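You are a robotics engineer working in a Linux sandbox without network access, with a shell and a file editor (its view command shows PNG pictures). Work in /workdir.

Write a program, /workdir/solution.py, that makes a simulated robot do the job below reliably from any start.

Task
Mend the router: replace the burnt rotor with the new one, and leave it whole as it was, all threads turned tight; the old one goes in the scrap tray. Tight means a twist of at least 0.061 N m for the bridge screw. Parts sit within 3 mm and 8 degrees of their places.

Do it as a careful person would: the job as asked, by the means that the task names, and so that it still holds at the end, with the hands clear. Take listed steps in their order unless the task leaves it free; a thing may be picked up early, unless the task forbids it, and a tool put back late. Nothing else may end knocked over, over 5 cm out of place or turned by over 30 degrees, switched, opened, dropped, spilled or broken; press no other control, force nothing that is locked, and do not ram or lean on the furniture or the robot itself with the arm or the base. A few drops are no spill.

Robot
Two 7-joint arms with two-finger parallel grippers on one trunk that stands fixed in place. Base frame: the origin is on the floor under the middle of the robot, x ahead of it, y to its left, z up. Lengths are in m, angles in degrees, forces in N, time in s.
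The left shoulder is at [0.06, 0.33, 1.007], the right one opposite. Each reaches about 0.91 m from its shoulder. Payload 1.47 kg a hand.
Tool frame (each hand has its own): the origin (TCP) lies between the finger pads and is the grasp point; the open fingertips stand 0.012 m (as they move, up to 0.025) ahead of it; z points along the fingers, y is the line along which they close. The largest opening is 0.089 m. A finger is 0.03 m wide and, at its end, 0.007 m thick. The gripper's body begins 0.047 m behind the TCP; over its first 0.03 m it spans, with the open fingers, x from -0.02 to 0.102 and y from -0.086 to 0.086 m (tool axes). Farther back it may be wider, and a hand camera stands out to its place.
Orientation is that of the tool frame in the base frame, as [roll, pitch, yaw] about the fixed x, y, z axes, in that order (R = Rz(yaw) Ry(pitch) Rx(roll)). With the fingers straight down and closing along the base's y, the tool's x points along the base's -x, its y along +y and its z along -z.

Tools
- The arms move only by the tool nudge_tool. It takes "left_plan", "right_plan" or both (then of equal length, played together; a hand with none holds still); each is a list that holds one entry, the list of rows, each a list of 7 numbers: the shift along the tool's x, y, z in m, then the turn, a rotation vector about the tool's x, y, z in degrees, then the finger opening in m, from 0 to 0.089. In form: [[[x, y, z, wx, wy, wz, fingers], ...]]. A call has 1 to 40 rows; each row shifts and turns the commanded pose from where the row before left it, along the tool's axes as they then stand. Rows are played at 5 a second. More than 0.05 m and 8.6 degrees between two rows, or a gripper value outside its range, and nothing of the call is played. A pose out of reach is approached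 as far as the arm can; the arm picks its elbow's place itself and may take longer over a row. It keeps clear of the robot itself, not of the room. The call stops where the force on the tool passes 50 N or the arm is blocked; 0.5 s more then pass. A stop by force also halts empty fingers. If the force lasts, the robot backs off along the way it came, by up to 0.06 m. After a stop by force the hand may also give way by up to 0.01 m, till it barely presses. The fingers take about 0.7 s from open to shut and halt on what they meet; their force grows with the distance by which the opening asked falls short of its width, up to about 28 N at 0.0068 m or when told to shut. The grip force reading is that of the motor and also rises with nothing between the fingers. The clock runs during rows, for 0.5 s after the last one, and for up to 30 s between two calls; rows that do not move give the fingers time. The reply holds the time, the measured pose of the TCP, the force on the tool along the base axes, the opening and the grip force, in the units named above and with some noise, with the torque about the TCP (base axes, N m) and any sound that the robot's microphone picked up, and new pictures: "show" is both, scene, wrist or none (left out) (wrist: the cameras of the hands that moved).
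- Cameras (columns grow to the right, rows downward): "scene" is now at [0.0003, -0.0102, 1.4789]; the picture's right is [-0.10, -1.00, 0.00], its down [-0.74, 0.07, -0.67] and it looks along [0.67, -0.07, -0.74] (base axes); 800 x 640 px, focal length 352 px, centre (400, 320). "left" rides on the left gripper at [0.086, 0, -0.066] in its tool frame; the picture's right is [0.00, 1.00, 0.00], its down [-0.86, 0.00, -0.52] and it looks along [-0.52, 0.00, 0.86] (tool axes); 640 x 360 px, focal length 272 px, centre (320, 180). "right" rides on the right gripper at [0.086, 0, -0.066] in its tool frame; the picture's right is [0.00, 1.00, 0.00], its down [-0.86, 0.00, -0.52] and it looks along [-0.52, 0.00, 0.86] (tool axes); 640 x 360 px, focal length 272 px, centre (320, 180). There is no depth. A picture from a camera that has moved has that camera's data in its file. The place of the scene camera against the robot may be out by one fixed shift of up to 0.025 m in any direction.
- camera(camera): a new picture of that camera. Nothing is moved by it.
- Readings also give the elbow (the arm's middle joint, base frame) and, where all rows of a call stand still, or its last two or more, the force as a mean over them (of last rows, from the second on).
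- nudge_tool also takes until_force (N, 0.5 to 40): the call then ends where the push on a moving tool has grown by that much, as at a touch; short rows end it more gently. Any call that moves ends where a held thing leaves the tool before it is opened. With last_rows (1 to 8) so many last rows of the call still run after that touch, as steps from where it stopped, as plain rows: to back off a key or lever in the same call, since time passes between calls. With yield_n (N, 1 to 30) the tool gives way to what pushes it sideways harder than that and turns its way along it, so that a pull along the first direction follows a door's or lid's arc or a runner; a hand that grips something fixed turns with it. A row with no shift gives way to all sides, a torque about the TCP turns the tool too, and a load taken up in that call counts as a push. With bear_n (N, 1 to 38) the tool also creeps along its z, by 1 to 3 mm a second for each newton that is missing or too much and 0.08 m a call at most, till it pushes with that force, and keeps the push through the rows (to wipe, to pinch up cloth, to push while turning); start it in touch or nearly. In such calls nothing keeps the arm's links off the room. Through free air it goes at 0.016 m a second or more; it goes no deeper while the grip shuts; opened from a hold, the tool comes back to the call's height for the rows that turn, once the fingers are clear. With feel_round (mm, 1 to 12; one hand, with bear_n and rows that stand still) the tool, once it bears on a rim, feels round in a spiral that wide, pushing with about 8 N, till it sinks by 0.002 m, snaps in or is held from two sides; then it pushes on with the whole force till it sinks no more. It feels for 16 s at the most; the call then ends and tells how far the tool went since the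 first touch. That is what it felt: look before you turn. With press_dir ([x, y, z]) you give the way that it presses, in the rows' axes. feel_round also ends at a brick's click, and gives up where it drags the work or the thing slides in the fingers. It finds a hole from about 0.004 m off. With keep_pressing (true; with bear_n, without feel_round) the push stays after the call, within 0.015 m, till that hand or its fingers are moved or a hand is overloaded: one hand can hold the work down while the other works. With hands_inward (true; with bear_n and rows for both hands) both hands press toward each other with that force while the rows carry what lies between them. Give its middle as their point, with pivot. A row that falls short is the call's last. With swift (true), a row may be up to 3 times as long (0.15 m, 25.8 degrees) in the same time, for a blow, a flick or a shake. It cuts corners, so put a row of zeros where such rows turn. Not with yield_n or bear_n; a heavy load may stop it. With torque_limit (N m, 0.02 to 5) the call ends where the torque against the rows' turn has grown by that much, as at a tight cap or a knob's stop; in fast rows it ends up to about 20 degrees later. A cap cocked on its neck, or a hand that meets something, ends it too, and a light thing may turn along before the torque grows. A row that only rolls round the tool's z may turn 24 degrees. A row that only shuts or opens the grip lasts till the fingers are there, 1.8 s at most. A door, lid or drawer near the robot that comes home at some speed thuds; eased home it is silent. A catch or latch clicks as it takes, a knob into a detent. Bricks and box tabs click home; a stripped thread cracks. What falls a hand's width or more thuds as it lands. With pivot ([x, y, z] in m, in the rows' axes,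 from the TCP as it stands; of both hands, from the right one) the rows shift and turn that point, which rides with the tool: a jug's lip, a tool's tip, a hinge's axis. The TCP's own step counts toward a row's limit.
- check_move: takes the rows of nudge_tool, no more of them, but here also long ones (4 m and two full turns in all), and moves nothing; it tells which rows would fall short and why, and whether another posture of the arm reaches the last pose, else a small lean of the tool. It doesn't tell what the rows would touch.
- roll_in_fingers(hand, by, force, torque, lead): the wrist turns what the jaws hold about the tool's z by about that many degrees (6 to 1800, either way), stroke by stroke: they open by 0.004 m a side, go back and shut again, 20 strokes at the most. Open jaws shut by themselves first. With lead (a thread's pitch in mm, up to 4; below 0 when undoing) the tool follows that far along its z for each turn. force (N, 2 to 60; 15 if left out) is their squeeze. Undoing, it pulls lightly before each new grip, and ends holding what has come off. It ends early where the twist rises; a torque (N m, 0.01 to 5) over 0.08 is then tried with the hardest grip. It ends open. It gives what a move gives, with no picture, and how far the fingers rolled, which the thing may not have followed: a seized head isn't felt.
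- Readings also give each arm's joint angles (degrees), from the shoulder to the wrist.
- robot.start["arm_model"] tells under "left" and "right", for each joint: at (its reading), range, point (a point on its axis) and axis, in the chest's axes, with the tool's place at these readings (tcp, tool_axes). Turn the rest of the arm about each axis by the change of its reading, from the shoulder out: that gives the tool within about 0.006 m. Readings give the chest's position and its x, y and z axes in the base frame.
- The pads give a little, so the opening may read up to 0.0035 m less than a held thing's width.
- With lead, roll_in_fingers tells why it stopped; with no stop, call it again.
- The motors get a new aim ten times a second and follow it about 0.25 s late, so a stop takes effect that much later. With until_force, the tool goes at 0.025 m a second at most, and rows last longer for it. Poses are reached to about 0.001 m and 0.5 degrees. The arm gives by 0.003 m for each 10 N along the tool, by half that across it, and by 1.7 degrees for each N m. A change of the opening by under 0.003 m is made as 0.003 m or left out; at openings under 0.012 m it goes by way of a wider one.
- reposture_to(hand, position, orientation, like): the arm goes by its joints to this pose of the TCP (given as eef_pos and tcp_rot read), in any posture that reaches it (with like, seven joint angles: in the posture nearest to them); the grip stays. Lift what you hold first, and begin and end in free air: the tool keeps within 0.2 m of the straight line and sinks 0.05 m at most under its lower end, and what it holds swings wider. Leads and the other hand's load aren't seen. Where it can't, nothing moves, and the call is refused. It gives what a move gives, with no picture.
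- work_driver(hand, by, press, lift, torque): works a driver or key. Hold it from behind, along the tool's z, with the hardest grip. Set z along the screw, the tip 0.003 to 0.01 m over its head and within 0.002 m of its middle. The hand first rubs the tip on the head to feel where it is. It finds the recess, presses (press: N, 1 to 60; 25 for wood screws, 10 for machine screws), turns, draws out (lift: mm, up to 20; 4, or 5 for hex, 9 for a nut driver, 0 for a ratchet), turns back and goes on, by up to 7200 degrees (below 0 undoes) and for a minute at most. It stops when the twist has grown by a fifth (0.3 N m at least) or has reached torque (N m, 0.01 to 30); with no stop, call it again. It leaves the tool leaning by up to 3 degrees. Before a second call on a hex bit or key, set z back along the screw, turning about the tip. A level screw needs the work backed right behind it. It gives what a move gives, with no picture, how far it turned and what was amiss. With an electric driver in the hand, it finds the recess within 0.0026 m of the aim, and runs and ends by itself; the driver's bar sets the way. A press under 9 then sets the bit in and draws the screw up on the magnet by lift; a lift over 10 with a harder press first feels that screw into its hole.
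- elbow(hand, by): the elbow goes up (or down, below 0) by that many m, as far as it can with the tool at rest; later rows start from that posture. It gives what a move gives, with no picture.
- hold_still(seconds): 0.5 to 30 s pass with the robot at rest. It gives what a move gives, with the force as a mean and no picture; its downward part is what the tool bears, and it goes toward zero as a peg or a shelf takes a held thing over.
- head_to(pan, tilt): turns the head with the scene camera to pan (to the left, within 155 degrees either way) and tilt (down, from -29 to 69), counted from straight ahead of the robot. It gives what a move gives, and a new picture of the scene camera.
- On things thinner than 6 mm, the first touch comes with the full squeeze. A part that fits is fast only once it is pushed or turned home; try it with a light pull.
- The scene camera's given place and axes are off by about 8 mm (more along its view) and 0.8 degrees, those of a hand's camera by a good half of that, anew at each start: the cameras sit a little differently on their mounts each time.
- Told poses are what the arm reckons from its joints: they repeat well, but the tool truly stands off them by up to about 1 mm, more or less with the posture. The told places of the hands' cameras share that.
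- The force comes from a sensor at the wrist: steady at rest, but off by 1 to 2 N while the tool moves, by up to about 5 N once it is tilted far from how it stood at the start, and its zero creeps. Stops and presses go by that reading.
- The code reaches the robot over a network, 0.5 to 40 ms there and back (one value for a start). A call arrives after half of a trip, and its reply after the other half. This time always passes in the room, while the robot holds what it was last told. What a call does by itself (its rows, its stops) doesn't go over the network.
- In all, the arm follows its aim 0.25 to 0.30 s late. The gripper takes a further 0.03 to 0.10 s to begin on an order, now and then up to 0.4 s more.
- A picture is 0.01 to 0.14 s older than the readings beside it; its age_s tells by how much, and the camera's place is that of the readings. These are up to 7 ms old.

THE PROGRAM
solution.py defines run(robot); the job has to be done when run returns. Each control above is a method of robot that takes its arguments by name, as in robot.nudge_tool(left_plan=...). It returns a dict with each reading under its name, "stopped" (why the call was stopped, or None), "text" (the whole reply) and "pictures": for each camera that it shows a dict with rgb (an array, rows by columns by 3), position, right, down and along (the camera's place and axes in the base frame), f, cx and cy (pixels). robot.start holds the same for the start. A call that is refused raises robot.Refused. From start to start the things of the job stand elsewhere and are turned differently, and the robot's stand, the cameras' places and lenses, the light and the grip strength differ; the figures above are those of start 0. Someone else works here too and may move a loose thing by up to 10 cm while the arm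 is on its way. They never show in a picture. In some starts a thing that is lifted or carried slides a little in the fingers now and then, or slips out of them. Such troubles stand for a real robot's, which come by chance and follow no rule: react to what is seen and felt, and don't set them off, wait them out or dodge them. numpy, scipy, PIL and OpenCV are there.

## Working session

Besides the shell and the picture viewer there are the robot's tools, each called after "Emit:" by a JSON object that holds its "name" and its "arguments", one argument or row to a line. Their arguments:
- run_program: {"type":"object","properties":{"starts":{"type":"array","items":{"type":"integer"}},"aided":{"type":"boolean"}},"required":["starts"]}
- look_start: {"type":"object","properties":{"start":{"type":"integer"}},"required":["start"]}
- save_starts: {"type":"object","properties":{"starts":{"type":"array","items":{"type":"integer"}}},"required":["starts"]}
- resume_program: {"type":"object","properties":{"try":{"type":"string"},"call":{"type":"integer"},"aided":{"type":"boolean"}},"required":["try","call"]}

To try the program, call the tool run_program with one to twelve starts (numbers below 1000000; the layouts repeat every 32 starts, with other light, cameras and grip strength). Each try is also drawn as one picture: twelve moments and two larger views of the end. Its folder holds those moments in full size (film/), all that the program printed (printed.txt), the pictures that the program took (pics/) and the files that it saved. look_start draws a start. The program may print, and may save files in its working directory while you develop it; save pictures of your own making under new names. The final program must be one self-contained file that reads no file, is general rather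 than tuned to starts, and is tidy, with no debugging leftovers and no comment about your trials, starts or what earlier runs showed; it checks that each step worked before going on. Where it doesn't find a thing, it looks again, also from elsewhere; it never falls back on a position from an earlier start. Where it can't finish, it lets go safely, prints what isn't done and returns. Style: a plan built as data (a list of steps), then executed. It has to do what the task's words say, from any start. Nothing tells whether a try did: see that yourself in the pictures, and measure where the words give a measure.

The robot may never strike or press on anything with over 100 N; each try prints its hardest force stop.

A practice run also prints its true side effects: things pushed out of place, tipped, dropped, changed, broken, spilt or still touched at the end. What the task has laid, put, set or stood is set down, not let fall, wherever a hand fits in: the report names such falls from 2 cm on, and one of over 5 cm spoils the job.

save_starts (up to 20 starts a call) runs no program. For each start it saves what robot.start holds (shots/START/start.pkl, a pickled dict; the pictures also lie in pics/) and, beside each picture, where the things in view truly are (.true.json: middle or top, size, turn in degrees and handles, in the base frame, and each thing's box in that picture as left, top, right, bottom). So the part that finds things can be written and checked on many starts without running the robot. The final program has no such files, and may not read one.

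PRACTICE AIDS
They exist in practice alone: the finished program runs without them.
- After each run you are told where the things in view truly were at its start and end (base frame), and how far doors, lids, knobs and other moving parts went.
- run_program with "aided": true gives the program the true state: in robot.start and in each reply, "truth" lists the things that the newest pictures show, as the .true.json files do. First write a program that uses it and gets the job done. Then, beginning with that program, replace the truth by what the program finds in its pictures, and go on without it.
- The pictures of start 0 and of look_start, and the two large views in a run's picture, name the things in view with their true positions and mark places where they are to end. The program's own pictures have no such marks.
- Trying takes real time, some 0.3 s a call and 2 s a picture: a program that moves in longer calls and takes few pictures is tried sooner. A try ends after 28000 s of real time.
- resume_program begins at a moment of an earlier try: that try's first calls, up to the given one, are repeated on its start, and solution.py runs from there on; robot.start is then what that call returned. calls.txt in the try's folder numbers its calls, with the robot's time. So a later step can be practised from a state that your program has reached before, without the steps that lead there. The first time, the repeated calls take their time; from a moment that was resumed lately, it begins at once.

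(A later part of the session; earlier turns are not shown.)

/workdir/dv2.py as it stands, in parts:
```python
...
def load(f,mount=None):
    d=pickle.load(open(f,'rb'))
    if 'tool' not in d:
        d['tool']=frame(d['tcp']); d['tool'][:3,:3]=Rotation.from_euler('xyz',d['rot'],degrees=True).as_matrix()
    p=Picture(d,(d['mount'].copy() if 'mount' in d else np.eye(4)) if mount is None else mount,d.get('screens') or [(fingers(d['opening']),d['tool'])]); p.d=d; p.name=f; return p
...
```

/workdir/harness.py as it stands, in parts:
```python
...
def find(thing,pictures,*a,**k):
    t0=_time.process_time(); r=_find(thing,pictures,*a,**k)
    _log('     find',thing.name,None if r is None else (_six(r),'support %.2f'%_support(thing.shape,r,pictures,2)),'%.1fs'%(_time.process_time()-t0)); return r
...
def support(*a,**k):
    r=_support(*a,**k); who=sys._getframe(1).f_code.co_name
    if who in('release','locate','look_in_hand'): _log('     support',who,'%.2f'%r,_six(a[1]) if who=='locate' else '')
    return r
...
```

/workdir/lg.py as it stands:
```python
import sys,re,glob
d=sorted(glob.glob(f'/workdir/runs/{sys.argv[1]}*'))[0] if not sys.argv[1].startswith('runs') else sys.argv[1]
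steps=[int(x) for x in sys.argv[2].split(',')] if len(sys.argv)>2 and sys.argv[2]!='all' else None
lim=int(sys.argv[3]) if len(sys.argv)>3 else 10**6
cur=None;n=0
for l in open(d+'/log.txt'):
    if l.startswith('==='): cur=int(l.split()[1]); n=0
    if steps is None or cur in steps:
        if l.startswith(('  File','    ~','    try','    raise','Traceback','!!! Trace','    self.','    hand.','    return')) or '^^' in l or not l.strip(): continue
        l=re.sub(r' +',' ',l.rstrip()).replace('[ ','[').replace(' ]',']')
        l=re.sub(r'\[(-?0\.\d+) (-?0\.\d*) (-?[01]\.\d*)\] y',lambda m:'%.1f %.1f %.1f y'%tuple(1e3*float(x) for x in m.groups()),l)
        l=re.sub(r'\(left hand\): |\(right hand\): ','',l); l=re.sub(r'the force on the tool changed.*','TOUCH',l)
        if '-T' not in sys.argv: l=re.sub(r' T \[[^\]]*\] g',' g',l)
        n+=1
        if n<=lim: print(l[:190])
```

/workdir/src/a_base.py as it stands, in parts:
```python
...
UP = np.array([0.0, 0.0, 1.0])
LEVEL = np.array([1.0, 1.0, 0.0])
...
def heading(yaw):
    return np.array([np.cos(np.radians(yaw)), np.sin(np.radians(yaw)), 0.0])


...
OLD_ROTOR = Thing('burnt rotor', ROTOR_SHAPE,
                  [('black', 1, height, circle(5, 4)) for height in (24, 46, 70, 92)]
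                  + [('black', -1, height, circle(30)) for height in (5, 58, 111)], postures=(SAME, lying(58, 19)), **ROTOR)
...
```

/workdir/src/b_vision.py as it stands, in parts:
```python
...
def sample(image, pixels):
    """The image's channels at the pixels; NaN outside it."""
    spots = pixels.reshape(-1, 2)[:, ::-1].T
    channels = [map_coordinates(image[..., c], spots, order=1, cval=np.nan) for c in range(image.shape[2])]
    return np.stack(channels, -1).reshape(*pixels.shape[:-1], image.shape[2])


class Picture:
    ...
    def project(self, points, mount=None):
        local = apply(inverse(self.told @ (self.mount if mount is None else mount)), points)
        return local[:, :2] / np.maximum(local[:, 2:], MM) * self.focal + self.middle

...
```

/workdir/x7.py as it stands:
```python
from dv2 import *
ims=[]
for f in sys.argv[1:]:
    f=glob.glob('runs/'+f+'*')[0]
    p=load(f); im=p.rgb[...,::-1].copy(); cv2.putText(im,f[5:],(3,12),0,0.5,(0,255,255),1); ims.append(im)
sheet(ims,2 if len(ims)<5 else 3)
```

```bash
cd /workdir; cat runs/041_start13/printed.txt | cut -c1-150 | head -40; python lg.py 041_start13 14 70 | cut -c1-175
```

```text
injected new rotor step 9 h 63
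! 9 t472 the new rotor has slipped from the fingers
injected bridge step 11 h 61
! 11 t614 the bridge has slipped from the fingers
! 14 t995 the right hand fell short of its goal
! 15 t1062 the right hand fell short of its goal
! 16 t1107 the right hand fell short of its goal
! 16 t1262 the driver does not go in
! 16 t1418 the driver does not go in
! 16 t1574 the driver does not go in
! 16 t1732 the driver does not go in
! 16 t1742 the right hand fell short of its goal
! 16 t1753 the right hand fell short of its goal
! 16 t1764 the right hand fell short of its goal
Could not put the driver back: the right hand fell short of its goal.
Not done: put the driver back; put the cap on; press the cap home; take the hands away
end: t 2194.7 calls 1028 pictures 50
=== 14 tighten the first screw (call 283, t 959)
 284 965.1 withdraw.move l n30 298.7 379.6 1079.5 y0 l0 e [-1.3 -0.4 -0.5] F [0.4 -0.8 0.4] g 0.0 E[-0.1 0.47 1.22]
 285 972.5 travel.move r n34 730.6 -217.5 949.3 y-151 l-20 e [0.7 0.6 -0.7] F [-0.8 0.1 0.4] g 0.0452 E[0.24 -0.19 1.2]
 286 973.8 pick_up.move r n4 729.1 -217.8 900.0 y-151 l-20 e [-0.8 0.3 -0.2] F [-0.8 -0.1 0.5] g 0.0452
 287 978.0 grasp.feel r n18 730.2 -217.5 847.2 y-151 l-20 e [0.3 0.6 0.5] F [-0.4 0.1 0.4] g 0.0452
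 288 979.7 grasp.fingers r n4 730.2 -217.5 847.1 y-151 l-20 e [0.3 0.6 0.4] F [-0.3 0. 0.6] g 0.0243
 T hex screwdriver [(0.733, -0.216, 0.808, -81.0, 0)]
 GRASP driver [-29.23 0.00 87.12 | 0.00 160.10 0.00] mount [0.00 0.00 0.00 | 0.00 0.00 0.00]
 289 983.7 lift.feel r n17 729.6 -217.6 896.8 y-151 l-20 e [-0.3 0.5 0.1] F [-0.7 -0.4 -0.3] g 0.0239
 T hex screwdriver [(0.731, -0.216, 0.836, -83.0, 2)]
 290 987.6 travel.move r n17 644.7 14.8 1001.9 y-103 l-20 e [0.1 0.5 0.] F [-1. 0.1 0.] g 0.0239 E[0.21 -0.17 1.21]
 T hex screwdriver [(0.645, 0.016, 0.941, -35.0, 2)]
 291 989.6 peck.move r n7 643.9 15.6 979.9 y-103 l-20 e [0.3 -0.5 3.3] F [-1. -1. 5.4] g 0.0239
 T hex screwdriver [(0.644, 0.017, 0.919, -35.0, 2)]
 292 990.8 peck.feel r n40 643.9 15.7 980.0 y-103 l-20 e [0.3 -0.4 31.4] F [0. -0.3 1.4] g 0.0239 4 TOUCH
 293 991.8 peck.move r n2 643.9 15.6 980.0 y-103 l-20 e [0.3 -0.5 1.5] F [-0.3 -0.1 2.6] g 0.0239
 294 993.3 peck.move r n5 644.6 14.3 979.9 y-103 l-20 e [-1. 1.7 3.3] F [-1.9 1.9 5.6] g 0.0239
 295 994.7 peck.move r n4 645.2 13.4 979.6 y-103 l-20 e [-0.4 0.8 3.] F [-3.5 1.9 10.1] g 0.0239
 T hex screwdriver [(0.645, 0.016, 0.919, -35.0, 3)]
!!! Trouble('the right hand fell short of its goal')
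 296 996.0 back_off.fingers r n4 644.9 13.8 979.6 y-103 l-21 e [-0.3 0.4 0.] F [-4.2 1.7 10.] g 0.0239
 297 998.6 back_off.feel r n10 646.4 11.5 1013.5 y-103 l-21 e [1.2 -1.9 -6.1] F [-0.7 0.3 -0.4] g 0.0239
 T hex screwdriver [(0.647, 0.013, 0.953, -35.0, 2)]
=== 14 tighten the first screw (call 297, t 999)
 298 999.7 travel.move r n3 645.7 12.0 995.5 y-103 l-20 e [1.1 -2.3 -6.4] F [-1.1 0.4 0.1] g 0.0239
 T hex screwdriver [(0.646, 0.013, 0.935, -35.0, 2)]
 299 1000.9 travel.move r n3 644.6 14.5 1002.0 y-103 l-20 e [0. 0.2 0.1] F [-0.6 0. -0.1] g 0.0239
 T hex screwdriver [(0.644, 0.017, 0.941, -35.0, 3)]
 300 1002.8 peck.move r n7 643.4 16.2 979.8 y-103 l-20 e [-0.2 0.1 3.2] F [-1.8 0.3 5.3] g 0.0239
 T hex screwdriver [(0.643, 0.019, 0.919, -35.0, 3)]
 301 1004.1 peck.feel r n40 643.4 16.5 979.8 y-103 l-20 e [-0.2 0.4 31.2] F [-0.5 0.2 0.8] g 0.0239 4 TOUCH
 T hex screwdriver [(0.643, 0.019, 0.919, -35.0, 2)]
 302 1005.0 peck.move r n2 643.2 15.9 979.8 y-103 l-20 e [-0.4 -0.2 1.5] F [-0.2 1. 2.3] g 0.0239
 T hex screwdriver [(0.643, 0.018, 0.919, -35.0, 3)]
 303 1006.6 peck.move r n5 644.1 14.1 979.8 y-103 l-20 e [-1.5 1.5 3.2] F [-2.4 2.7 5.4] g 0.0239
 T hex screwdriver [(0.643, 0.017, 0.919, -35.0, 4)]
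 304 1008.0 peck.move r n4 644.7 13.3 979.9 y-103 l-20 e [-0.9 0.7 3.3] F [-4.3 2.2 9.7] g 0.0243
 T hex screwdriver [(0.644, 0.017, 0.919, -34.0, 4)]
 305 1009.3 peck.feel r n40 645.8 11.8 979.6 y-103 l-20 e [0.2 -0.8 31.] F [-1. 0.4 1.5] g 0.0243 4 TOUCH
 T hex screwdriver [(0.645, 0.014, 0.919, -35.0, 4)]
 306 1010.2 peck.move r n2 646.4 10.9 979.1 y-103 l-20 e [0.8 -1.7 1.] F [-1.6 -0.4 2.5] g 0.0243
 T hex screwdriver [(0.646, 0.014, 0.919, -35.0, 4)]
 307 1011.8 peck.move r n5 648.3 8.9 982.9 y-103 l-20 e [1.4 -1.4 0.1] F [-0.6 0.2 -0.2] g 0.0243
 T hex screwdriver [(0.648, 0.011, 0.922, -35.0, 3)]
 308 1013.5 peck.feel r n40 648.5 8.5 979.7 y-103 l-20 e [1.6 -1.8 31.1] F [-0.3 -0.3 0.7] g 0.0243 6 TOUCH
 T hex screwdriver [(0.648, 0.011, 0.919, -35.0, 3)]
 309 1014.4 peck.move r n2 648.4 8.4 979.7 y-103 l-20 e [1.5 -1.9 1.5] F [-0.7 -0.3 2.7] g 0.0243
 MISSED [-0.67 3.47 23.12]
 310 1016.0 peck.move r n5 647.5 9.8 982.6 y-103 l-20 e [1.5 -1.6 -0.2] F [-0.7 -0.3 0.2] g 0.0243
 T hex screwdriver [(0.647, 0.012, 0.922, -35.0, 3)]
 311 1018.1 peck.feel r n40 647.5 9.7 979.8 y-103 l-20 e [1.5 -1.7 31.2] F [-0.8 0. 0.9] g 0.0243 8 TOUCH
 T hex screwdriver [(0.647, 0.012, 0.919, -35.0, 3)]
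 312 1019.1 peck.move r n2 647.5 9.7 979.7 y-103 l-20 e [1.5 -1.7 1.4] F [-1. -0.1 2.7] g 0.0243
 MISSED [-0.61 1.78 23.12]
 313 1020.6 peck.move r n5 646.4 9.9 982.5 y-103 l-20 e [1. -2. -0.3] F [-0.8 -0.4 -0.3] g 0.0243
 T hex screwdriver [(0.646, 0.012, 0.922, -35.0, 3)]
 314 1022.5 peck.feel r n40 646.5 9.6 979.8 y-103 l-20 e [1.1 -2.3 31.2] F [-0.5 0.1 0.4] g 0.0243 7 TOUCH
 T hex screwdriver [(0.647, 0.012, 0.919, -35.0, 3)]
 315 1023.5 peck.move r n2 646.5 9.6 979.7 y-103 l-20 e [1.1 -2.3 1.4] F [-0.7 -0.2 2.4] g 0.0243
 MISSED [0.31 1.39 23.12]
 316 1025.0 peck.move r n5 647.0 10.7 982.6 y-103 l-20 e [1.7 -1.7 -0.1] F [-0.6 -0.4 -0.4] g 0.0243
 T hex screwdriver [(0.647, 0.013, 0.922, -35.0, 3)]
 317 1027.1 peck.feel r n40 646.9 10.6 980.0 y-103 l-20 e [1.6 -1.8 31.4] F [-0.6 -0.1 0.6] g 0.0239 8 TOUCH
 T hex screwdriver [(0.647, 0.013, 0.919, -35.0, 3)]
 318 1028.0 peck.move r n2 646.9 10.6 980.0 y-103 l-20 e [1.6 -1.8 1.5] F [-0.9 -0.1 2.] g 0.0239
 MISSED [-0.52 0.7 23.42]
 319 1029.6 peck.move r n5 645.8 10.7 982.5 y-103 l-20 e [1.1 -2. -0.5] F [-0.6 0. -0.6] g 0.0239
 T hex screwdriver [(0.646, 0.013, 0.922, -35.0, 3)]
 320 1031.6 peck.feel r n40 646.2 10.6 979.8 y-103 l-20 e [1.5 -2.1 31.2] F [-0.4 -0.1 0.5] g 0.0239 8 TOUCH
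 T hex screwdriver [(0.646, 0.013, 0.919, -35.0, 3)]
 321 1032.6 peck.move r n2 646.2 10.6 979.8 y-103 l-20 e [1.5 -2.1 1.5] F [-0.9 -0.4 2.2] g 0.0239
 MISSED [0.1 0.37 23.22]
 322 1034.1 peck.move r n5 645.7 11.3 982.6 y-103 l-20 e [1.2 -2. -0.4] F [-0.8 0. -0.2] g 0.0239
 T hex screwdriver [(0.646, 0.014, 0.922, -35.0, 3)]
 323 1036.0 peck.feel r n40 645.9 11.3 979.7 y-103 l-20 e [1.4 -2. 31.1] F [-1. -0.1 0.7] g 0.0239 7 TOUCH
 T hex screwdriver [(0.646, 0.014, 0.919, -35.0, 3)]
 324 1037.0 peck.move r n2 645.9 11.3 979.7 y-103 l-20 e [1.4 -2. 1.5] F [-1. -0.1 2.4] g 0.0239
 MISSED [0.02 -0.39 23.12]
 325 1038.5 peck.move r n5 644.5 10.5 983.1 y-103 l-20 e [0.7 -2. 0.1] F [-0.9 0. -0.4] g 0.0239
 T hex screwdriver [(0.645, 0.013, 0.923, -35.0, 3)]
 326 1040.9 peck.feel r n40 645.0 10.9 978.8 y-103 l-20 e [1.2 -1.6 30.2] F [-0.7 0.4 0.7] g 0.0239 9 TOUCH
 T hex screwdriver [(0.645, 0.013, 0.918, -35.0, 3)]
 327 1041.9 peck.move r n2 645.0 10.9 978.8 y-103 l-20 e [1.2 -1.6 1.5] F [-1.1 0. 2.4] g 0.0239
 328 1043.6 stroke.move r n6 645.0 9.8 978.7 y-109 l-20 e [-0.5 -0.5 1.7] F [-2.5 1.1 4.9] g 0.0239
 T hex screwdriver [(0.645, 0.013, 0.918, -41.0, 4)]
 TWIST -0.024
 329 1045.4 stroke.move r n6 644.6 10.3 978.6 y-115 l-20 e [-0.3 -0.4 1.7] F [-2.9 2. 4.2] g 0.0239
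 T hex screwdriver [(0.645, 0.013, 0.918, -47.0, 4)]
 TWIST -0.033
 330 1047.1 stroke.move r n6 644.3 10.6 978.0 y-121 l-20 e [0.1 -0.7 1.2] F [-2.8 1.3 3.8] g 0.0239
 T hex screwdriver [(0.644, 0.013, 0.917, -53.0, 4)]
 TWIST -0.033
 331 1048.9 stroke.move r n6 643.6 11.1 976.7 y-127 l-20 e [0.1 -0.6 0.5] F [-3.4 0.9 2.6] g 0.0239
```

```bash
cd /workdir; cat runs/041_start17/printed.txt | cut -c1-150 | head -30; python lg.py 041_start17 8 90 | cut -c1-175
```

```text
injected cap step 1 h 58
! 1 t59 the cap has slipped from the fingers
injected brush ring step 7 h 36
! 7 t453 the brush ring has slipped from the fingers
! 8 t570 the burnt rotor does not lie in the tray
! 9 t639 the new rotor has moved
! 9 t644 the new rotor has gone
! 9 t690 the fingers met something on their way round the new rotor
! 9 t734 the fingers met something on their way round the new rotor
! 9 t780 stopped in row 20 (left hand): the arm was blocked; the commanded pose
! 9 t822 stopped in row 19 (left hand): the arm was blocked (forearm on somethi
! 9 t863 stopped in row 18 (left hand): the arm was blocked (forearm on somethi
! 9 t904 stopped in row 14 (left hand): the arm was blocked; the commanded pose
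Could not put the new rotor in: stopped in row 14 (left hand): the arm was blocked; the commanded pose is now the measured one.
Not done: put the new rotor in; put the brush ring on; put the bridge on; run the first screw in; run the second screw in; tighten the first screw; ti
end: t 914.5 calls 285 pictures 65
=== 8 lay the burnt rotor in the scrap tray (call 156, t 507)
 157 509.6 travel.move l n11 648.2 43.2 949.6 y99 l0 e [-0. -0.4 -0.4] F [-0.2 0.2 -0.1] g 0.0428
 158 510.7 pick_up.move l n3 648.3 43.4 915.3 y99 l0 e [0.1 -0.2 0.] F [-0.1 0. 0.] g 0.0432
 159 515.2 grasp.feel l n20 648.6 43.7 857.4 y99 l0 e [0.4 0.1 0.1] F [-0.1 0. 0.1] g 0.0428
 160 517.0 grasp.fingers l n4 648.6 43.7 857.7 y99 l0 e [0.4 0.1 0.4] F [0. -0.3 0.5] g 0.0228
 T burnt rotor [(0.649, 0.043, 0.81, -81.0, 1)]
 picture p08_026.pkl
 GRASP burnt rotor [-0.01 0.00 108.40 | -0.00 -180.00 -0.00] mount [0.51 0.13 -1.58 | 0.00 0.00 -0.00]
 162 518.7 lift.feel l n28 648.5 43.9 866.0 y99 l0 e [0.3 0.3 -73.3] F [-0.1 0. -4.3] g 0.0228 6 TOUCH
 T burnt rotor [(0.649, 0.043, 0.818, -81.0, 1)]
 MISSED [0. 0. 0.]
 163 519.8 lift.move l n3 648.5 43.6 861.9 y99 l0 e [0.1 0.9 -0.1] F [-1. 2.1 -3.] g 0.0228
 T burnt rotor [(0.649, 0.043, 0.814, -81.0, 1)]
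 164 521.3 lift.feel l n26 647.9 43.6 866.2 y99 l0 e [-0.5 0.9 -73.1] F [-1.2 1.6 -4.3] g 0.0228 5 TOUCH
 T burnt rotor [(0.649, 0.043, 0.818, -81.0, 1)]
 MISSED [-1. 0. 0.]
 165 522.4 lift.move l n3 648.5 43.8 862.2 y99 l0 e [0.5 -0.8 0.] F [-0.2 -0.7 -3.6] g 0.0228
 T burnt rotor [(0.649, 0.044, 0.814, -81.0, 1)]
 166 528.1 lift.feel l n26 648.8 44.7 939.5 y99 l0 e [0.8 0.1 0.2] F [-0.4 -0.1 -3.8] g 0.0228
 T burnt rotor [(0.649, 0.044, 0.892, -81.0, 0)]
 167 529.7 travel.move l n5 648.0 44.7 1018.3 y99 l0 e [-0. 0.1 -0.1] F [0. 0.1 -3.8] g 0.0228
 T burnt rotor [(0.649, 0.044, 0.971, -81.0, 0)]
 picture p08_027.pkl
 support look_in_hand 0.46
 support look_in_hand 0.44
 HELD burnt rotor change [-0.01 -0.00 -0.48 | -0.00 1.24 0.00]
 169 534.0 travel.move l n17 509.3 -255.1 1018.4 y85 l-42 e [0.6 0.1 -0.] F [0.6 -0.2 -3.9] g 0.0228 E[0.24 0.21 1.21]
 T burnt rotor [(0.507, -0.283, 0.98, -95.0, 30)]
 picture p08_028.pkl
 171 535.8 travel.move l n5 588.9 -262.4 1017.9 y85 l-42 e [0.5 -0. -0.5] F [0.6 -0.1 -4.] g 0.0228
 T burnt rotor [(0.587, -0.289, 0.979, -95.0, 26)]
 172 537.3 scrap.move l n5 588.8 -262.1 863.4 y85 l-42 e [0.4 0.3 0.6] F [0.6 -0.1 -4.1] g 0.0228
 T burnt rotor [(0.587, -0.288, 0.824, -95.0, 24)]
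 173 541.7 scrap.feel l n34 589.0 -262.7 839.2 y85 l-42 e [0.6 -0.3 26.4] F [0.9 -0.5 -2.4] g 0.0228 20 TOUCH
 T burnt rotor [(0.587, -0.289, 0.8, -95.0, 25)]
 174 549.5 attempt.scrap l n36 591.2 -233.4 777.2 y85 l-42 e [0.2 0.3 1.5] F [-0.1 1. 1.4] g 0.0228
 T burnt rotor [(0.588, -0.275, 0.761, -1.0, 90)]
 175 551.8 let_go.fingers l n4 591.0 -233.5 777.3 y85 l-42 e [0. 0.2 1.6] F [0.7 -0.1 -0.2] g 0.0304
 T burnt rotor [(0.591, -0.275, 0.761, -5.0, 90)]
 176 553.6 scrap.move l n6 591.2 -233.4 855.7 y85 l-42 e [0.2 0.3 -0.] F [0.5 -0.2 -0.3] g 0.0304
 picture p08_029.pkl
 find burnt rotor None 0.3s
 178 558.5 look_round.move l n20 485.1 -261.4 954.3 y10 l25 e [0.4 -0.2 0.] F [0.1 0. -0.1] g 0.0304 E[0.2 0.1 1.14]
 T bridge screw [(0.464, 0.005, 0.75, 146.0, 0)]
 picture p08_030.pkl
 180 562.4 look_round.move l n17 504.2 -184.8 954.0 y100 l0 e [-0.2 -0.3 -0.3] F [-0.1 0.2 -0.1] g 0.0304 E[0.23 0.14 1.16]
 T bridge screw [(0.457, 0.051, 0.751, 143.0, 1), (0.464, 0.005, 0.75, 146.0, 0)]
 picture p08_031.pkl
 182 565.8 look_round.move l n14 504.6 -184.5 953.8 y190 l0 e [0.2 -0. -0.5] F [-0.1 0.1 -0.1] g 0.0304
 picture p08_032.pkl
 184 569.6 look_round.move l n16 575.3 -210.6 953.8 y280 l20 e [0.7 0.3 -0.5] F [0.3 -0.1 -0.3] g 0.0304 E[0.23 0.15 1.16]
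 picture p08_033.pkl
 find burnt rotor ('[678.16 -32.06 739.30 | 0.00 0.00 -1.02]', 'support 0.51') 3.9s
 find burnt rotor ('[585.96 -334.63 758.30 | 5.40 124.74 124.74]', 'support 0.41') 6.1s
 support locate 0.51 [678.16 -32.06 739.30 | 0.00 0.00 -1.02]
 support locate 0.41 [585.96 -334.63 758.30 | 5.40 124.74 124.74]
 support locate 0.28 [648.20 43.65 755.30 | 0.00 0.00 99.01]
 support locate 0.08 [648.20 43.65 749.30 | 0.00 0.00 99.01]
 support locate 0.50 [678.85 -31.49 739.08 | 0.19 -0.32 -1.02]
 support locate 0.42 [586.04 -334.56 758.60 | 5.02 123.53 126.20]
 support locate 0.22 [648.85 44.99 754.36 | -2.85 -4.33 98.95]
 support locate 0.12 [648.53 44.56 752.99 | -0.01 -3.00 98.99]
!!! Trouble('the burnt rotor does not lie in the tray')
 186 583.4 back_off.feel l n10 575.1 -210.6 993.9 y280 l20 e [0.5 0.3 -0.4] F [0.5 0. -0.5] g 0.0304
=== 8 lay the burnt rotor in the scrap tray (call 186, t 583)
 187 592.0 travel.move l n40 674.7 -32.7 949.7 y9 l12 e [0. -0.1 -0.3] F [0. -0.2 -0.2] g 0.0424 E[0.28 0.21 1.17]
 picture p08_034.pkl
 189 593.5 pick_up.move l n4 674.3 -32.6 907.9 y9 l12 e [-0.4 0. -0.] F [0.2 0. -0.1] g 0.0424
 picture p08_035.pkl
 191 594.7 pick_up.move l n3 674.4 -32.5 904.9 y9 l12 e [-0.3 0.1 -0.] F [0.2 0. 0.] g 0.0424
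 192 599.2 grasp.feel l n20 674.8 -32.7 847.5 y9 l12 e [0.1 -0.1 0.6] F [0.3 0.1 0.] g 0.0424
 193 600.7 grasp.fingers l n4 674.7 -32.5 846.4 y9 l12 e [0. 0.1 -0.5] F [0.1 0.1 -0.3] g 0.0228
 T new rotor [(0.679, -0.032, 0.8, 107.0, 0)]
 picture p08_036.pkl
 GRASP burnt rotor [19.04 0.00 105.45 | -120.90 -120.90 12.81] mount [-0.52 -0.08 -0.55 | 0.00 0.00 -0.00]
 195 606.9 lift.feel l n28 674.8 -32.4 928.7 y9 l12 e [0.1 0.2 -0.2] F [0. 0. -3.8] g 0.0228
 T new rotor [(0.679, -0.031, 0.882, 107.0, 0)]
 196 608.6 travel.move l n6 674.8 -32.5 1012.8 y9 l12 e [0.1 0.1 -0.4] F [0.1 -0.1 -3.7] g 0.0228
 T new rotor [(0.679, -0.031, 0.966, 107.0, 0)]
 picture p08_037.pkl
 support look_in_hand 0.55
 support look_in_hand 0.55
 HELD burnt rotor change [-0.00 0.00 -0.13 | -0.31 -0.00 -0.00]
 198 613.8 travel.move l n21 514.4 -235.7 1017.2 y79 l-42 e [0.3 -0.5 0.] F [0.8 -0.1 -3.9] g 0.0224 E[0.25 0.22 1.21]
 T new rotor [(0.509, -0.264, 0.98, 178.0, 32)]
 picture p08_038.pkl
 200 615.7 travel.move l n6 591.3 -248.4 988.9 y79 l-42 e [0.1 0.8 -0.3] F [0.6 0. -4.] g 0.0224
 T new rotor [(0.586, -0.276, 0.952, 178.0, 32)]
 201 617.2 scrap.move l n5 592.9 -250.7 850.3 y79 l-42 e [0.3 -0. 2.4] F [-0.5 0.2 1.4] g 0.0224
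 T new rotor [(0.587, -0.282, 0.816, 177.0, 42)]
 T burnt rotor [(0.592, -0.275, 0.761, -5.0, 90)]
 202 618.4 scrap.feel l n34 593.2 -249.0 847.5 y79 l-42 e [0.6 1.7 49.6] F [0.3 -0.1 -3.6] g 0.0224 3 TOUCH
 T new rotor [(0.587, -0.282, 0.814, 176.0, 46)]
 T burnt rotor [(0.592, -0.275, 0.761, -4.0, 90)]
 203 626.3 attempt.scrap l n36 596.4 -233.9 778.3 y79 l-42 e [0.8 1.3 2.8] F [0.4 3.1 0.2] g 0.0224
 T new rotor [(0.589, -0.274, 0.761, 169.0, 90)]
 T burnt rotor [(0.612, -0.317, 0.761, -11.0, 90)]
 T scrap tray [(0.592, -0.29, 0.754, -101.0, 0)]
 204 628.7 let_go.fingers l n4 596.3 -233.9 778.2 y79 l-42 e [0.7 1.3 2.7] F [0.7 -0.1 -0.4] g 0.03
 205 630.4 scrap.move l n6 595.1 -235.0 857.7 y79 l-42 e [-0.5 0.2 2.2] F [0.7 0. -0.5] g 0.0304
 picture p08_039.pkl
 find burnt rotor ('[598.53 -377.27 758.23 | 14.14 120.16 120.16]', 'support 0.27') 0.5s
```

```bash
cd /workdir; cat dv2.py; python x7.py 041_start17/p08_028 041_start17/p08_029 041_start17/p08_030 041_start17/p08_031
```

```text
import pickle,glob,sys,time
exec(open('/workdir/src/a_base.py').read()+open('/workdir/src/b_vision.py').read())
np.set_printoptions(precision=3, suppress=True, linewidth=170)
def fingers(opening):
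    return [box(17, 14, -60, 27, 0, i*(opening/MM/2+13)) for i in BOTH]
def load(f,mount=None):
    d=pickle.load(open(f,'rb'))
    if 'tool' not in d:
        d['tool']=frame(d['tcp']); d['tool'][:3,:3]=Rotation.from_euler('xyz',d['rot'],degrees=True).as_matrix()
    p=Picture(d,(d['mount'].copy() if 'mount' in d else np.eye(4)) if mount is None else mount,d.get('screens') or [(fingers(d['opening']),d['tool'])]); p.d=d; p.name=f; return p
def draw(p,items,sc=3,half=(110,110),centre=None,gamma=0.8):
    c=p.project(apply(items[0][1],[[0,0,np.mean([s[5]+s[6] for s in items[0][0]])*0.5e-3]]))[0] if centre is None else np.array(centre)
    M=np.array([[sc,0,-(c[0]-half[0])*sc],[0,sc,-(c[1]-half[1])*sc]],float)
    im=cv2.warpAffine(p.rgb[...,::-1],M,(int(2*half[0]*sc),int(2*half[1]*sc)),flags=cv2.INTER_CUBIC); im=(255*(im/255.)**gamma).astype(np.uint8)
    for shape,place in items:
        for u in p.contour(shape,place)[1]*sc+M[:,2]: cv2.circle(im,(int(round(u[0])),int(round(u[1]))),0 if sc<3 else 1,(255,0,255),-1)
    cv2.putText(im,p.name.replace('runs/',''),(3,12),0,0.4,(0,255,255),1)
    return im
def sheet(ims,cols,out='v/a.jpg'):
    h=max(i.shape[0] for i in ims); w=max(i.shape[1] for i in ims)
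    M=np.zeros((h*((len(ims)+cols-1)//cols),w*cols,3),np.uint8)
    for k,im in enumerate(ims): M[k//cols*h:k//cols*h+im.shape[0],k%cols*w:k%cols*w+im.shape[1]]=im
    cv2.imwrite(out,M,[cv2.IMWRITE_JPEG_QUALITY,92])
def truth(ps,name):
    for p in ps if isinstance(ps,list) else [ps]:
        for t in p.d['truth'] or []:
            if t['name']==name: return np.array(t.get('centre',t.get('top')))
def sixdof(F): return np.r_[F[:3,3]*1e3,Rotation.from_matrix(F[:3,:3]).as_rotvec(degrees=True)]
def tilt_of(M): return np.degrees(np.arccos(np.clip(M[2,2],-1,1)))
```

View /workdir/v/a.jpg

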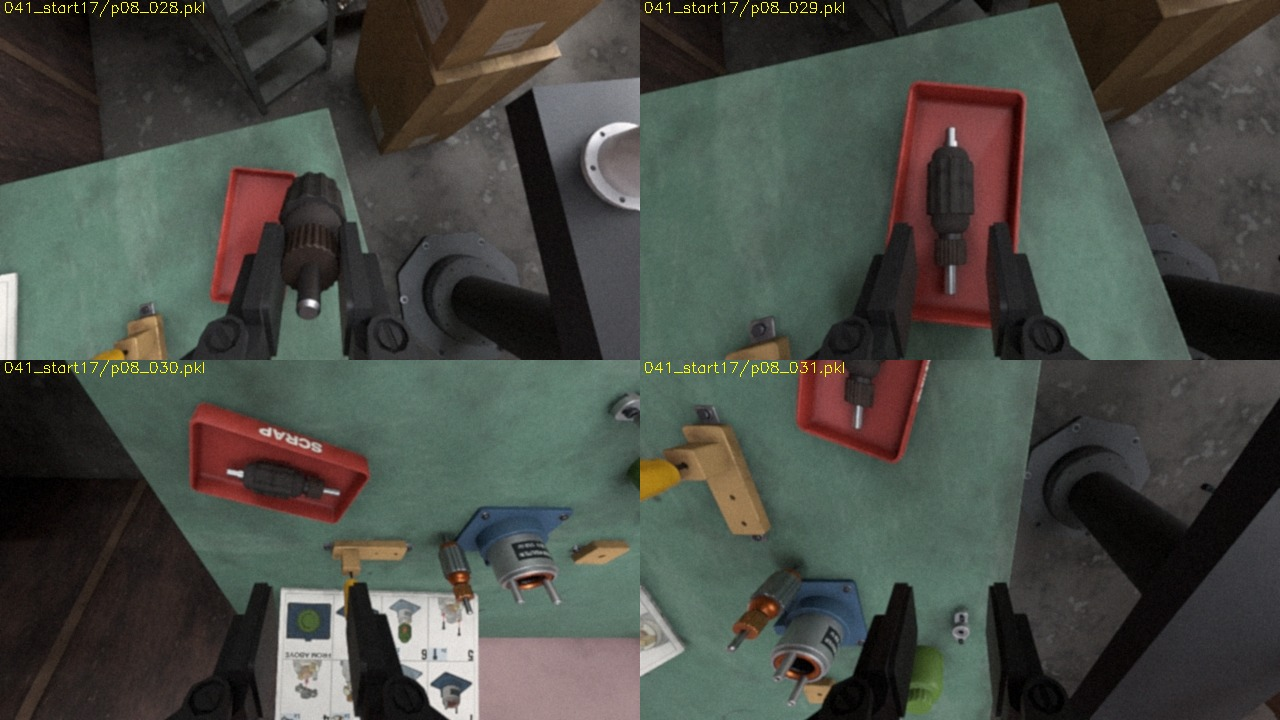

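```bash
cd /workdir; cat > t.py <<'E'
from dv2 import *
import glob
# all pictures taken right after laying the burnt rotor in the tray
for f in sorted(glob.glob('runs/0[34]*/p08_*.pkl')):
    d=pickle.load(open(f,'rb'))
    if d.get('load') or not d.get('truth'): continue
    T={t['name']:t for t in d['truth']}
    if 'burnt rotor' not in T or 'scrap tray' not in T: continue
    r=T['burnt rotor']; tr=np.array(T['scrap tray']['centre'])
    if r['tilt']<60 or np.linalg.norm((np.array(r['centre'])-tr)[:2])>0.05 or d['tool'][2,3]>0.9: continue
    p=load(f); c=np.array(r['centre']); ax=heading(r['yaw']+90)
    pts=np.array([c+ax*s+0.012*UP for s in (-0.02,-0.01,0,0.01,0.02)])
    t=np.median(sample(p.tint,p.project(pts)),0)
    pl=find(OLD_ROTOR,[p],tr*LEVEL+0.74*UP,0.045,OLD_ROTOR.postures[-1])
    print(f[5:],t.round(2),None if pl is None else '%.2f'%support(OLD_ROTOR.shape,pl,[p],2))
E
python t.py | tail -50
```

```text
038_start36/p08_021.pkl [ 0.26  0.1  -0.79] 0.23
038_start45/p08_024.pkl [ 0.24  0.13 -0.63] 0.34
038_start48/p08_019.pkl [ 0.27  0.1  -0.86] 0.33
038_start50/p08_019.pkl [ 0.26  0.09 -0.77] 0.29
039_start11/p08_019.pkl [ 0.23  0.14 -0.58] 0.36
039_start17/p08_019.pkl [ 0.29  0.07 -0.85] 0.25
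039_start36/p08_019.pkl [ 0.26  0.1  -0.8 ] 0.25
039_start4/p08_019.pkl [ 0.31  0.08 -1.07] 0.33
039_start48/p08_019.pkl [ 0.27  0.1  -0.92] 0.24
039_start50/p08_019.pkl [ 0.3   0.09 -1.08] 0.32
039_start8/p08_019.pkl [ 0.26  0.08 -0.87] 0.30
041_start10/p08_024.pkl [ 0.28  0.09 -0.77] 0.21
041_start13/p08_019.pkl [ 0.26  0.1  -0.73] 0.32
041_start15/p08_019.pkl [ 0.3   0.09 -1.03] 0.35
041_start16/p08_024.pkl [ 0.28  0.11 -0.87] 0.34
041_start17/p08_029.pkl [ 0.28  0.09 -0.97] None
041_start17/p08_039.pkl [ 0.28  0.1  -1.04] 0.21
041_start18/p08_019.pkl [ 0.29  0.09 -1.04] 0.36
041_start19/p08_024.pkl [ 0.25  0.09 -0.82] 0.35
041_start21/p08_026.pkl [ 0.3   0.1  -0.84] 0.30
041_start5/p08_019.pkl [ 0.27  0.1  -0.95] 0.34
041_start6/p08_029.pkl [ 0.27  0.1  -0.9 ] 0.36
```

```bash
cd /workdir; for s in 10 16 18 19 21; do echo "--- $s"; cat runs/041_start$s/printed.txt | cut -c1-110 | head -16; done
```

```text
--- 10
injected burnt rotor step 8 h 93
! 8 t419 the burnt rotor has slipped from the fingers
injected driver step 14 h 127
! 14 t925 the driver has slipped from the fingers
! 14 t981 the fingers met something on their way round the driver
! 14 t1023 the fingers met something on their way round the driver
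! 14 t1033 the left hand fell short of its goal
! 14 t1040 the left hand fell short of its goal
! 14 t1047 the left hand fell short of its goal
! 14 t1054 the left hand fell short of its goal
! 14 t1061 the left hand fell short of its goal
Could not tighten the first screw: the left hand fell short of its goal.
Not done: tighten the first screw; tighten the second screw; put the driver back; put the cap on; press the ca
end: t 1067.6 calls 327 pictures 53
--- 16
injected brush ring step 7 h 41
! 7 t390 the brush ring has slipped from the fingers
injected driver step 14 h 154
! 14 t919 the driver has slipped from the fingers
! 14 t992 the right hand fell short of its goal
! 14 t999 the right hand fell short of its goal
! 14 t1006 the right hand fell short of its goal
! 14 t1014 the right hand fell short of its goal
! 14 t1022 the right hand fell short of its goal
! 14 t1026 the right hand fell short of its goal
! 14 t1031 the right hand fell short of its goal
Could not tighten the first screw: the right hand fell short of its goal.
Not done: tighten the first screw; tighten the second screw; put the driver back; put the cap on; press the ca
end: t 1094.0 calls 360 pictures 44
--- 18
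injected new rotor step 9 h 114
! 9 t476 the new rotor has slipped from the fingers
! 9 t519 the fingers met something on their way round the new rotor
! 9 t563 the fingers met something on their way round the new rotor
! 9 t576 the left hand fell short of its goal
! 9 t585 the left hand fell short of its goal
! 9 t595 the left hand fell short of its goal
! 9 t605 the left hand fell short of its goal
! 9 t614 the left hand fell short of its goal
Could not put the new rotor in: the left hand fell short of its goal.
Not done: put the new rotor in; put the brush ring on; put the bridge on; run the first screw in; run the seco
end: t 620.8 calls 206 pictures 35
--- 19
injected cap step 1 h 87
! 1 t50 the cap has slipped from the fingers
injected bridge step 11 h 154
! 11 t604 the bridge has slipped from the fingers
! 11 t648 the fingers met something on their way round the bridge
! 11 t689 the fingers met something on their way round the bridge
! 11 t730 the fingers met something on their way round the bridge
! 11 t772 the fingers met something on their way round the bridge
! 11 t812 the fingers met something on their way round the bridge
! 11 t851 the fingers met something on their way round the bridge
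! 11 t890 the fingers met something on their way round the bridge
Could not put the bridge on: the fingers met something on their way round the bridge.
Not done: put the bridge on; run the first screw in; run the second screw in; tighten the first screw; tighten
end: t 899.2 calls 311 pictures 80
--- 21
! 7 t381 stopped in row 9 (left hand): the held thing left the tool; the comman
! 7 t426 stopped in row 9 (left hand): the held thing left the tool; the comman
injected new rotor step 9 h 106
! 9 t520 the new rotor has slipped from the fingers
injected bridge step 11 h 144
! 11 t661 the bridge has slipped from the fingers
The router is mended.
end: t 2020.2 calls 870 pictures 60
```

```bash
cd /workdir; python lg.py 041_start10 14 200 | grep -v -e 'support locate' -e picture -e look_round -e 'bridge screw' | cut -c1-170 | sed -n 8,62p
```

```text
 GRASP driver [-28.94 0.00 86.44 | 0.00 159.90 0.00] mount [0.00 0.00 0.00 | 0.00 0.00 0.00]
 263 920.0 lift.feel r n17 629.5 -167.2 896.1 y-143 l-20 e [0.1 0. 0.3] F [-1.1 -0.2 0.7] g 0.025
 T hex screwdriver [(0.632, -0.165, 0.859, -81.0, 1)]
 264 921.6 _dev_lift.move r n5 629.5 -167.3 972.6 y-143 l-20 e [0.1 -0.1 -0.2] F [-1.4 -0.3 0.4] g 0.025
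 T hex screwdriver [(0.632, -0.165, 0.935, -81.0, 0)]
 INJECTED DROP
 265 924.7 pick_up._dev_lift r n10 629.5 -167.4 972.7 y-143 l-20 e [0.1 -0.2 -0.1] F [-1.3 -0.2 0.8] g 0.0 thud, thud, thud, thud
 T hex screwdriver [(0.622, 0.071, 0.752, -176.0, 91)]
!!! Trouble('the driver has slipped from the fingers')
 266 926.1 back_off.fingers r n4 629.5 -167.4 972.7 y-143 l-20 e [0.1 -0.2 -0.1] F [-1.3 -0.1 0.7] g 0.0
 267 927.7 let_go.fingers r n4 629.5 -167.4 972.7 y-143 l-20 e [0.1 -0.2 -0.1] F [-1.5 -0.2 0.8] g 0.0082
 268 930.2 back_off.feel r n10 629.4 -167.4 1012.5 y-143 l-20 e [0. -0.2 -0.3] F [-1.1 0.2 0.7] g 0.0082
=== 14 tighten the first screw (call 268, t 930)
 269 937.0 withdraw.move r n31 300.5 -460.1 1079.9 y0 l0 e [0.5 -0.1 -0.1] F [-1. -0.1 0.8] g 0.0082 E[-0.08 -0.54 1.16]
 find driver None 1.7s
 find driver ('[621.44 125.90 751.40 | 90.00 0.85 0.85]', 'support 0.53') 3.6s
 278 967.5 withdraw.move l n40 365.9 282.7 1060.3 y0 l0 e [65.9 -97.3 -19.7] F [-1.1 0.3 -0.8] g 0.0 E[-0. 0.49 1.25]
 279 970.3 withdraw.move l n11 300.5 380.4 1080.8 y0 l0 e [0.5 0.4 0.8] F [-1.1 0.3 -0.9] g 0.0
 280 977.1 travel.move r n31 623.6 34.2 950.0 y-89 l-60 e [0.4 -0.8 -0.] F [-1.2 0. 0.5] g 0.0449 E[0.3 -0.4 1.18]
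 281 978.8 pick_up.move r n6 622.7 35.3 820.9 y-89 l-60 e [-0.5 0.3 0.5] F [-1.4 0.2 0.2] g 0.0449
 282 981.4 grasp.feel r n18 623.7 35.2 796.3 y-89 l-60 e [0.5 0.2 29.4] F [-1.7 -0.1 1.2] g 0.0449 10 TOUCH
!!! Trouble('the fingers met something on their way round the driver')
 283 983.9 back_off.feel r n10 623.7 35.2 836.8 y-89 l-60 e [0.5 0.2 0.5] F [-1.4 -0.3 0.6] g 0.0449
=== 14 tighten the first screw (call 283, t 984)
 284 991.1 withdraw.move r n33 299.8 -459.7 1079.9 y0 l0 e [-0.2 0.3 -0.1] F [-1.6 0. 0.7] g 0.0449 E[-0.07 -0.55 1.16]
 find driver None 1.8s
 find driver ('[627.91 -32.34 751.40 | 3.75 -125.54 -125.54]', 'support 0.48') 4.0s
 293 1019.1 travel.move l n30 621.6 56.7 948.5 y93 l-45 e [-1. -0.5 -1.5] F [-1. -0.1 -0.9] g 0.0452 E[0.29 0.49 1.11]
 294 1020.9 pick_up.move l n6 620.6 57.4 821.8 y93 l-45 e [-2. 0.2 -1.4] F [-0.9 -0.5 -0.9] g 0.0452
 295 1023.4 grasp.feel l n18 621.0 57.5 799.1 y93 l-45 e [-1.6 0.3 29.4] F [-1.1 -0.2 -0.1] g 0.0452 10 TOUCH
!!! Trouble('the fingers met something on their way round the driver')
 296 1025.9 back_off.feel l n10 620.7 56.8 838.8 y93 l-45 e [-1.9 -0.4 -0.3] F [-1.2 -0.3 -0.9] g 0.0452
=== 14 tighten the first screw (call 296, t 1026)
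!!! Trouble('the left hand fell short of its goal')
 301 1034.6 back_off.feel l n10 569.1 -39.8 962.7 y32 l19 e [1.3 2.4 -31.7] F [-1.4 -0.4 -0.6] g 0.0452
=== 14 tighten the first screw (call 301, t 1035)
!!! Trouble('the left hand fell short of its goal')
 307 1041.5 back_off.feel l n10 571.9 -37.8 965.6 y33 l19 e [1.9 3.5 -28.8] F [-1.3 -0.4 -0.9] g 0.0452
=== 14 tighten the first screw (call 307, t 1042)
!!! Trouble('the left hand fell short of its goal')
 313 1048.5 back_off.feel l n10 570.9 -38.7 962.5 y33 l18 e [1.4 1.8 -31.1] F [-1.1 0.1 -0.9] g 0.0452
=== 14 tighten the first screw (call 313, t 1048)
!!! Trouble('the left hand fell short of its goal')
 319 1055.0 back_off.feel l n10 570.8 -40.2 958.4 y33 l19 e [1. 1.6 -35.9] F [-1.3 0.1 -0.7] g 0.0452
=== 14 tighten the first screw (call 319, t 1055)
!!! Trouble('the left hand fell short of its goal')
 325 1062.1 back_off.feel l n10 572.5 -36.9 965.4 y34 l19 e [1.5 4.1 -29.6] F [-1.1 -0.1 -0.5] g 0.0452
 326 1066.7 withdraw.move l n20 298.1 382.7 1045.4 y0 l0 e [-1.9 2.7 -34.6] F [-1.3 -0.2 -0.6] g 0.0452 E[0.1 0.62 1.03]
 327 1067.6 withdraw.move l n2 299.7 379.4 1079.5 y0 l0 e [-0.3 -0.6 -0.5] F [-1.4 -0.1 -0.8] g 0.0452
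```

```bash
cd /workdir; python lg.py 041_start16 14 200 | grep -v -e 'support locate' -e picture -e look_round -e 'bridge screw' | cut -c1-170 | sed -n 12,52p
```

```text
 T hex screwdriver [(0.732, -0.164, 0.963, -81.0, 0)]
 INJECTED DROP
 264 918.6 pick_up._dev_lift r n10 728.8 -166.2 999.7 y-147 l-20 e [0. 0.2 -0.4] F [-0.2 -0.1 0.1] g 0.0 thud, thud
 T hex screwdriver [(0.939, -0.162, 0.752, -95.0, 91)]
!!! Trouble('the driver has slipped from the fingers')
 265 920.0 back_off.fingers r n4 728.8 -166.2 999.6 y-147 l-20 e [0. 0.2 -0.5] F [-0.5 0. 0.] g 0.0
 266 921.5 let_go.fingers r n4 728.8 -166.2 999.6 y-147 l-20 e [0. 0.2 -0.5] F [-0.5 -0.1 0.1] g 0.008
 267 924.1 back_off.feel r n10 728.6 -166.5 1039.4 y-147 l-20 e [-0.2 -0.1 -0.7] F [-0.4 -0.2 -0.1] g 0.008
=== 14 tighten the first screw (call 267, t 924)
 268 931.3 withdraw.move r n33 299.9 -460.1 1079.7 y0 l0 e [-0.1 -0.1 -0.3] F [-0.5 -0.4 0.] g 0.008 E[-0.08 -0.54 1.16]
 find driver None 1.9s
 find driver ('[994.65 -165.26 751.25 | 67.25 -72.36 -72.36]', 'support 0.71') 3.5s
 277 962.4 withdraw.move l n40 378.8 287.5 1059.2 y0 l0 e [78.8 -92.5 -20.8] F [0.6 0.2 -0.6] g 0.0 E[-0. 0.48 1.26]
 278 965.1 withdraw.move l n11 299.9 379.8 1080.0 y0 l0 e [-0.1 -0.2 0.] F [0.5 0.1 -0.3] g 0.0
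 279 974.0 travel.move r n40 889.6 -165.8 952.4 y-184 l-60 e [-14.4 -7.2 2.4] F [-0.1 -0.1 0.2] g 0.0447 E[0.33 -0.33 1.13]
 280 975.2 travel.move r n3 904.0 -158.8 949.2 y-184 l-60 e [0. -0.2 -0.8] F [-0.1 -0.1 0.1] g 0.0447
 281 977.0 pick_up.move r n6 903.5 -158.8 819.4 y-184 l-60 e [-0.5 -0.2 -0.8] F [0. -0.1 0.3] g 0.0447
 282 981.1 grasp.feel r n18 903.5 -159.0 766.6 y-184 l-60 e [-0.5 -0.4 -0.1] F [-0.2 -0.3 0.] g 0.0447
 283 982.9 grasp.fingers r n4 903.5 -158.9 766.2 y-184 l-60 e [-0.5 -0.3 -0.5] F [-0.2 -0.4 0.1] g 0.024
 T hex screwdriver [(0.939, -0.161, 0.752, -95.0, 90)]
 GRASP driver [33.19 0.00 86.43 | -110.22 -110.22 29.84] mount [0.00 0.00 0.00 | 0.00 0.00 0.00]
 284 986.9 lift.feel r n17 903.8 -158.7 816.2 y-184 l-60 e [-0.2 -0.1 -0.5] F [-0.2 -0.3 -0.3] g 0.024
 T hex screwdriver [(0.939, -0.161, 0.802, -95.0, 90)]
 285 989.0 travel.move r n8 903.8 -158.4 1002.0 y-184 l-60 e [-0.2 0.2 -0.6] F [0. -0.2 -0.2] g 0.024
 T hex screwdriver [(0.939, -0.161, 0.988, -95.0, 90)]
 286 990.8 travel.move r n29 866.6 -162.6 1002.1 y-327 l30 e [148.1 10.4 -0.5] F [-0.4 -0.9 -0.2] g 0.024 E[0.35 -0.3 1.07]
 T hex screwdriver [(0.896, -0.176, 0.981, -88.0, 78)]
 287 991.6 travel.move r n24 857.1 -165.7 1001.5 y-327 l30 e [138.6 7.3 -1.1] F [-0.1 -0.1 -0.5] g 0.024 E[0.35 -0.3 1.08]
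 T hex screwdriver [(0.885, -0.18, 0.979, -88.0, 76)]
!!! Trouble('the right hand fell short of its goal')
 288 992.9 back_off.fingers r n4 857.1 -165.4 1001.6 y-207 l-46 e [0. 0.3 0.1] F [0.1 -0.3 -0.5] g 0.024
 T hex screwdriver [(0.885, -0.179, 0.98, -88.0, 76)]
 289 994.5 back_off.feel r n10 855.5 -167.0 1016.5 y-207 l-46 e [-1.6 -1.3 -25.] F [-0.1 -0.2 -0.3] g 0.024
 T hex screwdriver [(0.884, -0.181, 0.994, -88.0, 76)]
=== 14 tighten the first screw (call 289, t 994)
 290 995.7 travel.move r n3 854.8 -166.9 976.6 y-207 l-46 e [-2.3 -1.2 -26.] F [-0.1 -0.4 -0.4] g 0.024
 T hex screwdriver [(0.883, -0.181, 0.955, -88.0, 76)]
 291 996.8 travel.move r n3 857.0 -165.7 1003.1 y-207 l-46 e [-0.1 0. 0.5] F [-0.2 -0.1 -0.4] g 0.024
 T hex screwdriver [(0.885, -0.18, 0.981, -88.0, 76)]
 292 997.8 travel.move r n24 849.1 -167.1 1002.9 y-327 l30 e [130.6 5.9 0.3] F [-0.1 -0.3 -0.4] g 0.024 E[0.35 -0.3 1.08]
 T hex screwdriver [(0.876, -0.182, 0.98, -88.0, 75)]
```

```bash
cd /workdir; ls runs/041_start16 | grep -v pkl | grep -v '\.pk' | head; sed -n '286,287p' runs/041_start16/calls.txt | cut -c1-600; python - <<'E'
import pickle,glob
d=pickle.load(open(sorted(glob.glob('/workdir/shots/*/start.pkl'))[0],'rb'))
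for s in('left','right'):
    m=d['arm_model'][s]
    print(s,m.keys() if isinstance(m,dict) else m)
    for k,v in m.items(): print(k,v)
print([k for k in d])
E
```

```text
calls.txt
film
film.png
log.txt
pics
printed.txt
solution.py
286 990.8 s nudge_tool
287 991.6 s nudge_tool
left dict_keys(['at', 'range', 'point', 'axis', 'slides', 'tcp', 'tool_axes'])
at [52.89, -17.85, -14.64, 117.26, -4.51, 80.09, -140.3]
range [[-175.0, 175.0], [-116.0, 118.0], [-175.0, 175.0], [-3.0, 181.0], [-175.0, 175.0], [-95.0, 178.0], [-175.0, 175.0]]
point [[0.06, 0.33, 0.0], [0.06, 0.33, 0.0], [0.0058, 0.4016, 0.2789], [0.0456, 0.3711, 0.2945], [0.3193, 0.1517, 0.3115], [0.3193, 0.1517, 0.3115], [0.3777, 0.1032, 0.2145]]
axis [[0.0, 0.0, -1.0], [0.7975, 0.6033, 0.0], [0.1849, -0.2444, -0.9519], [0.6265, 0.7756, -0.0775], [-0.7578, 0.6293, 0.1724], [0.6389, 0.7693, 0.0], [0.0003, -0.0002, 1.0]]
slides [False, False, False, False, False, False, False]
tcp [0.3776, 0.1032, 0.0647]
tool_axes [[-1.0, 0.0001, 0.0003], [0.0001, 1.0, 0.0002], [-0.0003, 0.0002, -1.0]]
right dict_keys(['at', 'range', 'point', 'axis', 'slides', 'tcp', 'tool_axes'])
at [57.85, -23.88, -19.85, 113.87, -7.87, 88.75, -140.23]
range [[-175.0, 175.0], [-116.0, 118.0], [-175.0, 175.0], [-3.0, 181.0], [-175.0, 175.0], [-95.0, 178.0], [-175.0, 175.0]]
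point [[0.06, -0.33, 0.0], [0.06, -0.33, 0.0], [-0.0031, -0.4304, 0.2679], [0.036, -0.4017, 0.2879], [0.3074, -0.1898, 0.3572], [0.3074, -0.1898, 0.3572], [0.3658, -0.1412, 0.2602]]
axis [[0.0, 0.0, 1.0], [-0.8467, 0.5321, 0.0], [-0.2154, -0.3427, 0.9144], [-0.6311, 0.7634, 0.1375], [0.7686, 0.6394, -0.0218], [-0.6395, 0.7688, 0.0006], [-0.0004, 0.0005, -1.0]]
slides [False, False, False, False, False, False, False]
tcp [0.3657, -0.1411, 0.1104]
tool_axes [[-1.0, 0.0003, 0.0004], [0.0003, 1.0, 0.0005], [-0.0004, 0.0005, -1.0]]
['stopped', 'text', 'time_s', 'left_eef_pos', 'left_tcp_rot', 'left_force', 'left_torque', 'left_opening', 'left_grip_force', 'left_joint angles', 'left_elbow', 'right_eef_pos', 'right_tcp_rot', 'right_force', 'right_torque', 'right_opening', 'right_grip_force', 'right_joint angles', 'right_elbow', 'chest position', 'chest axes', 'head pan, tilt', 'pictures', 'arm_model']
```

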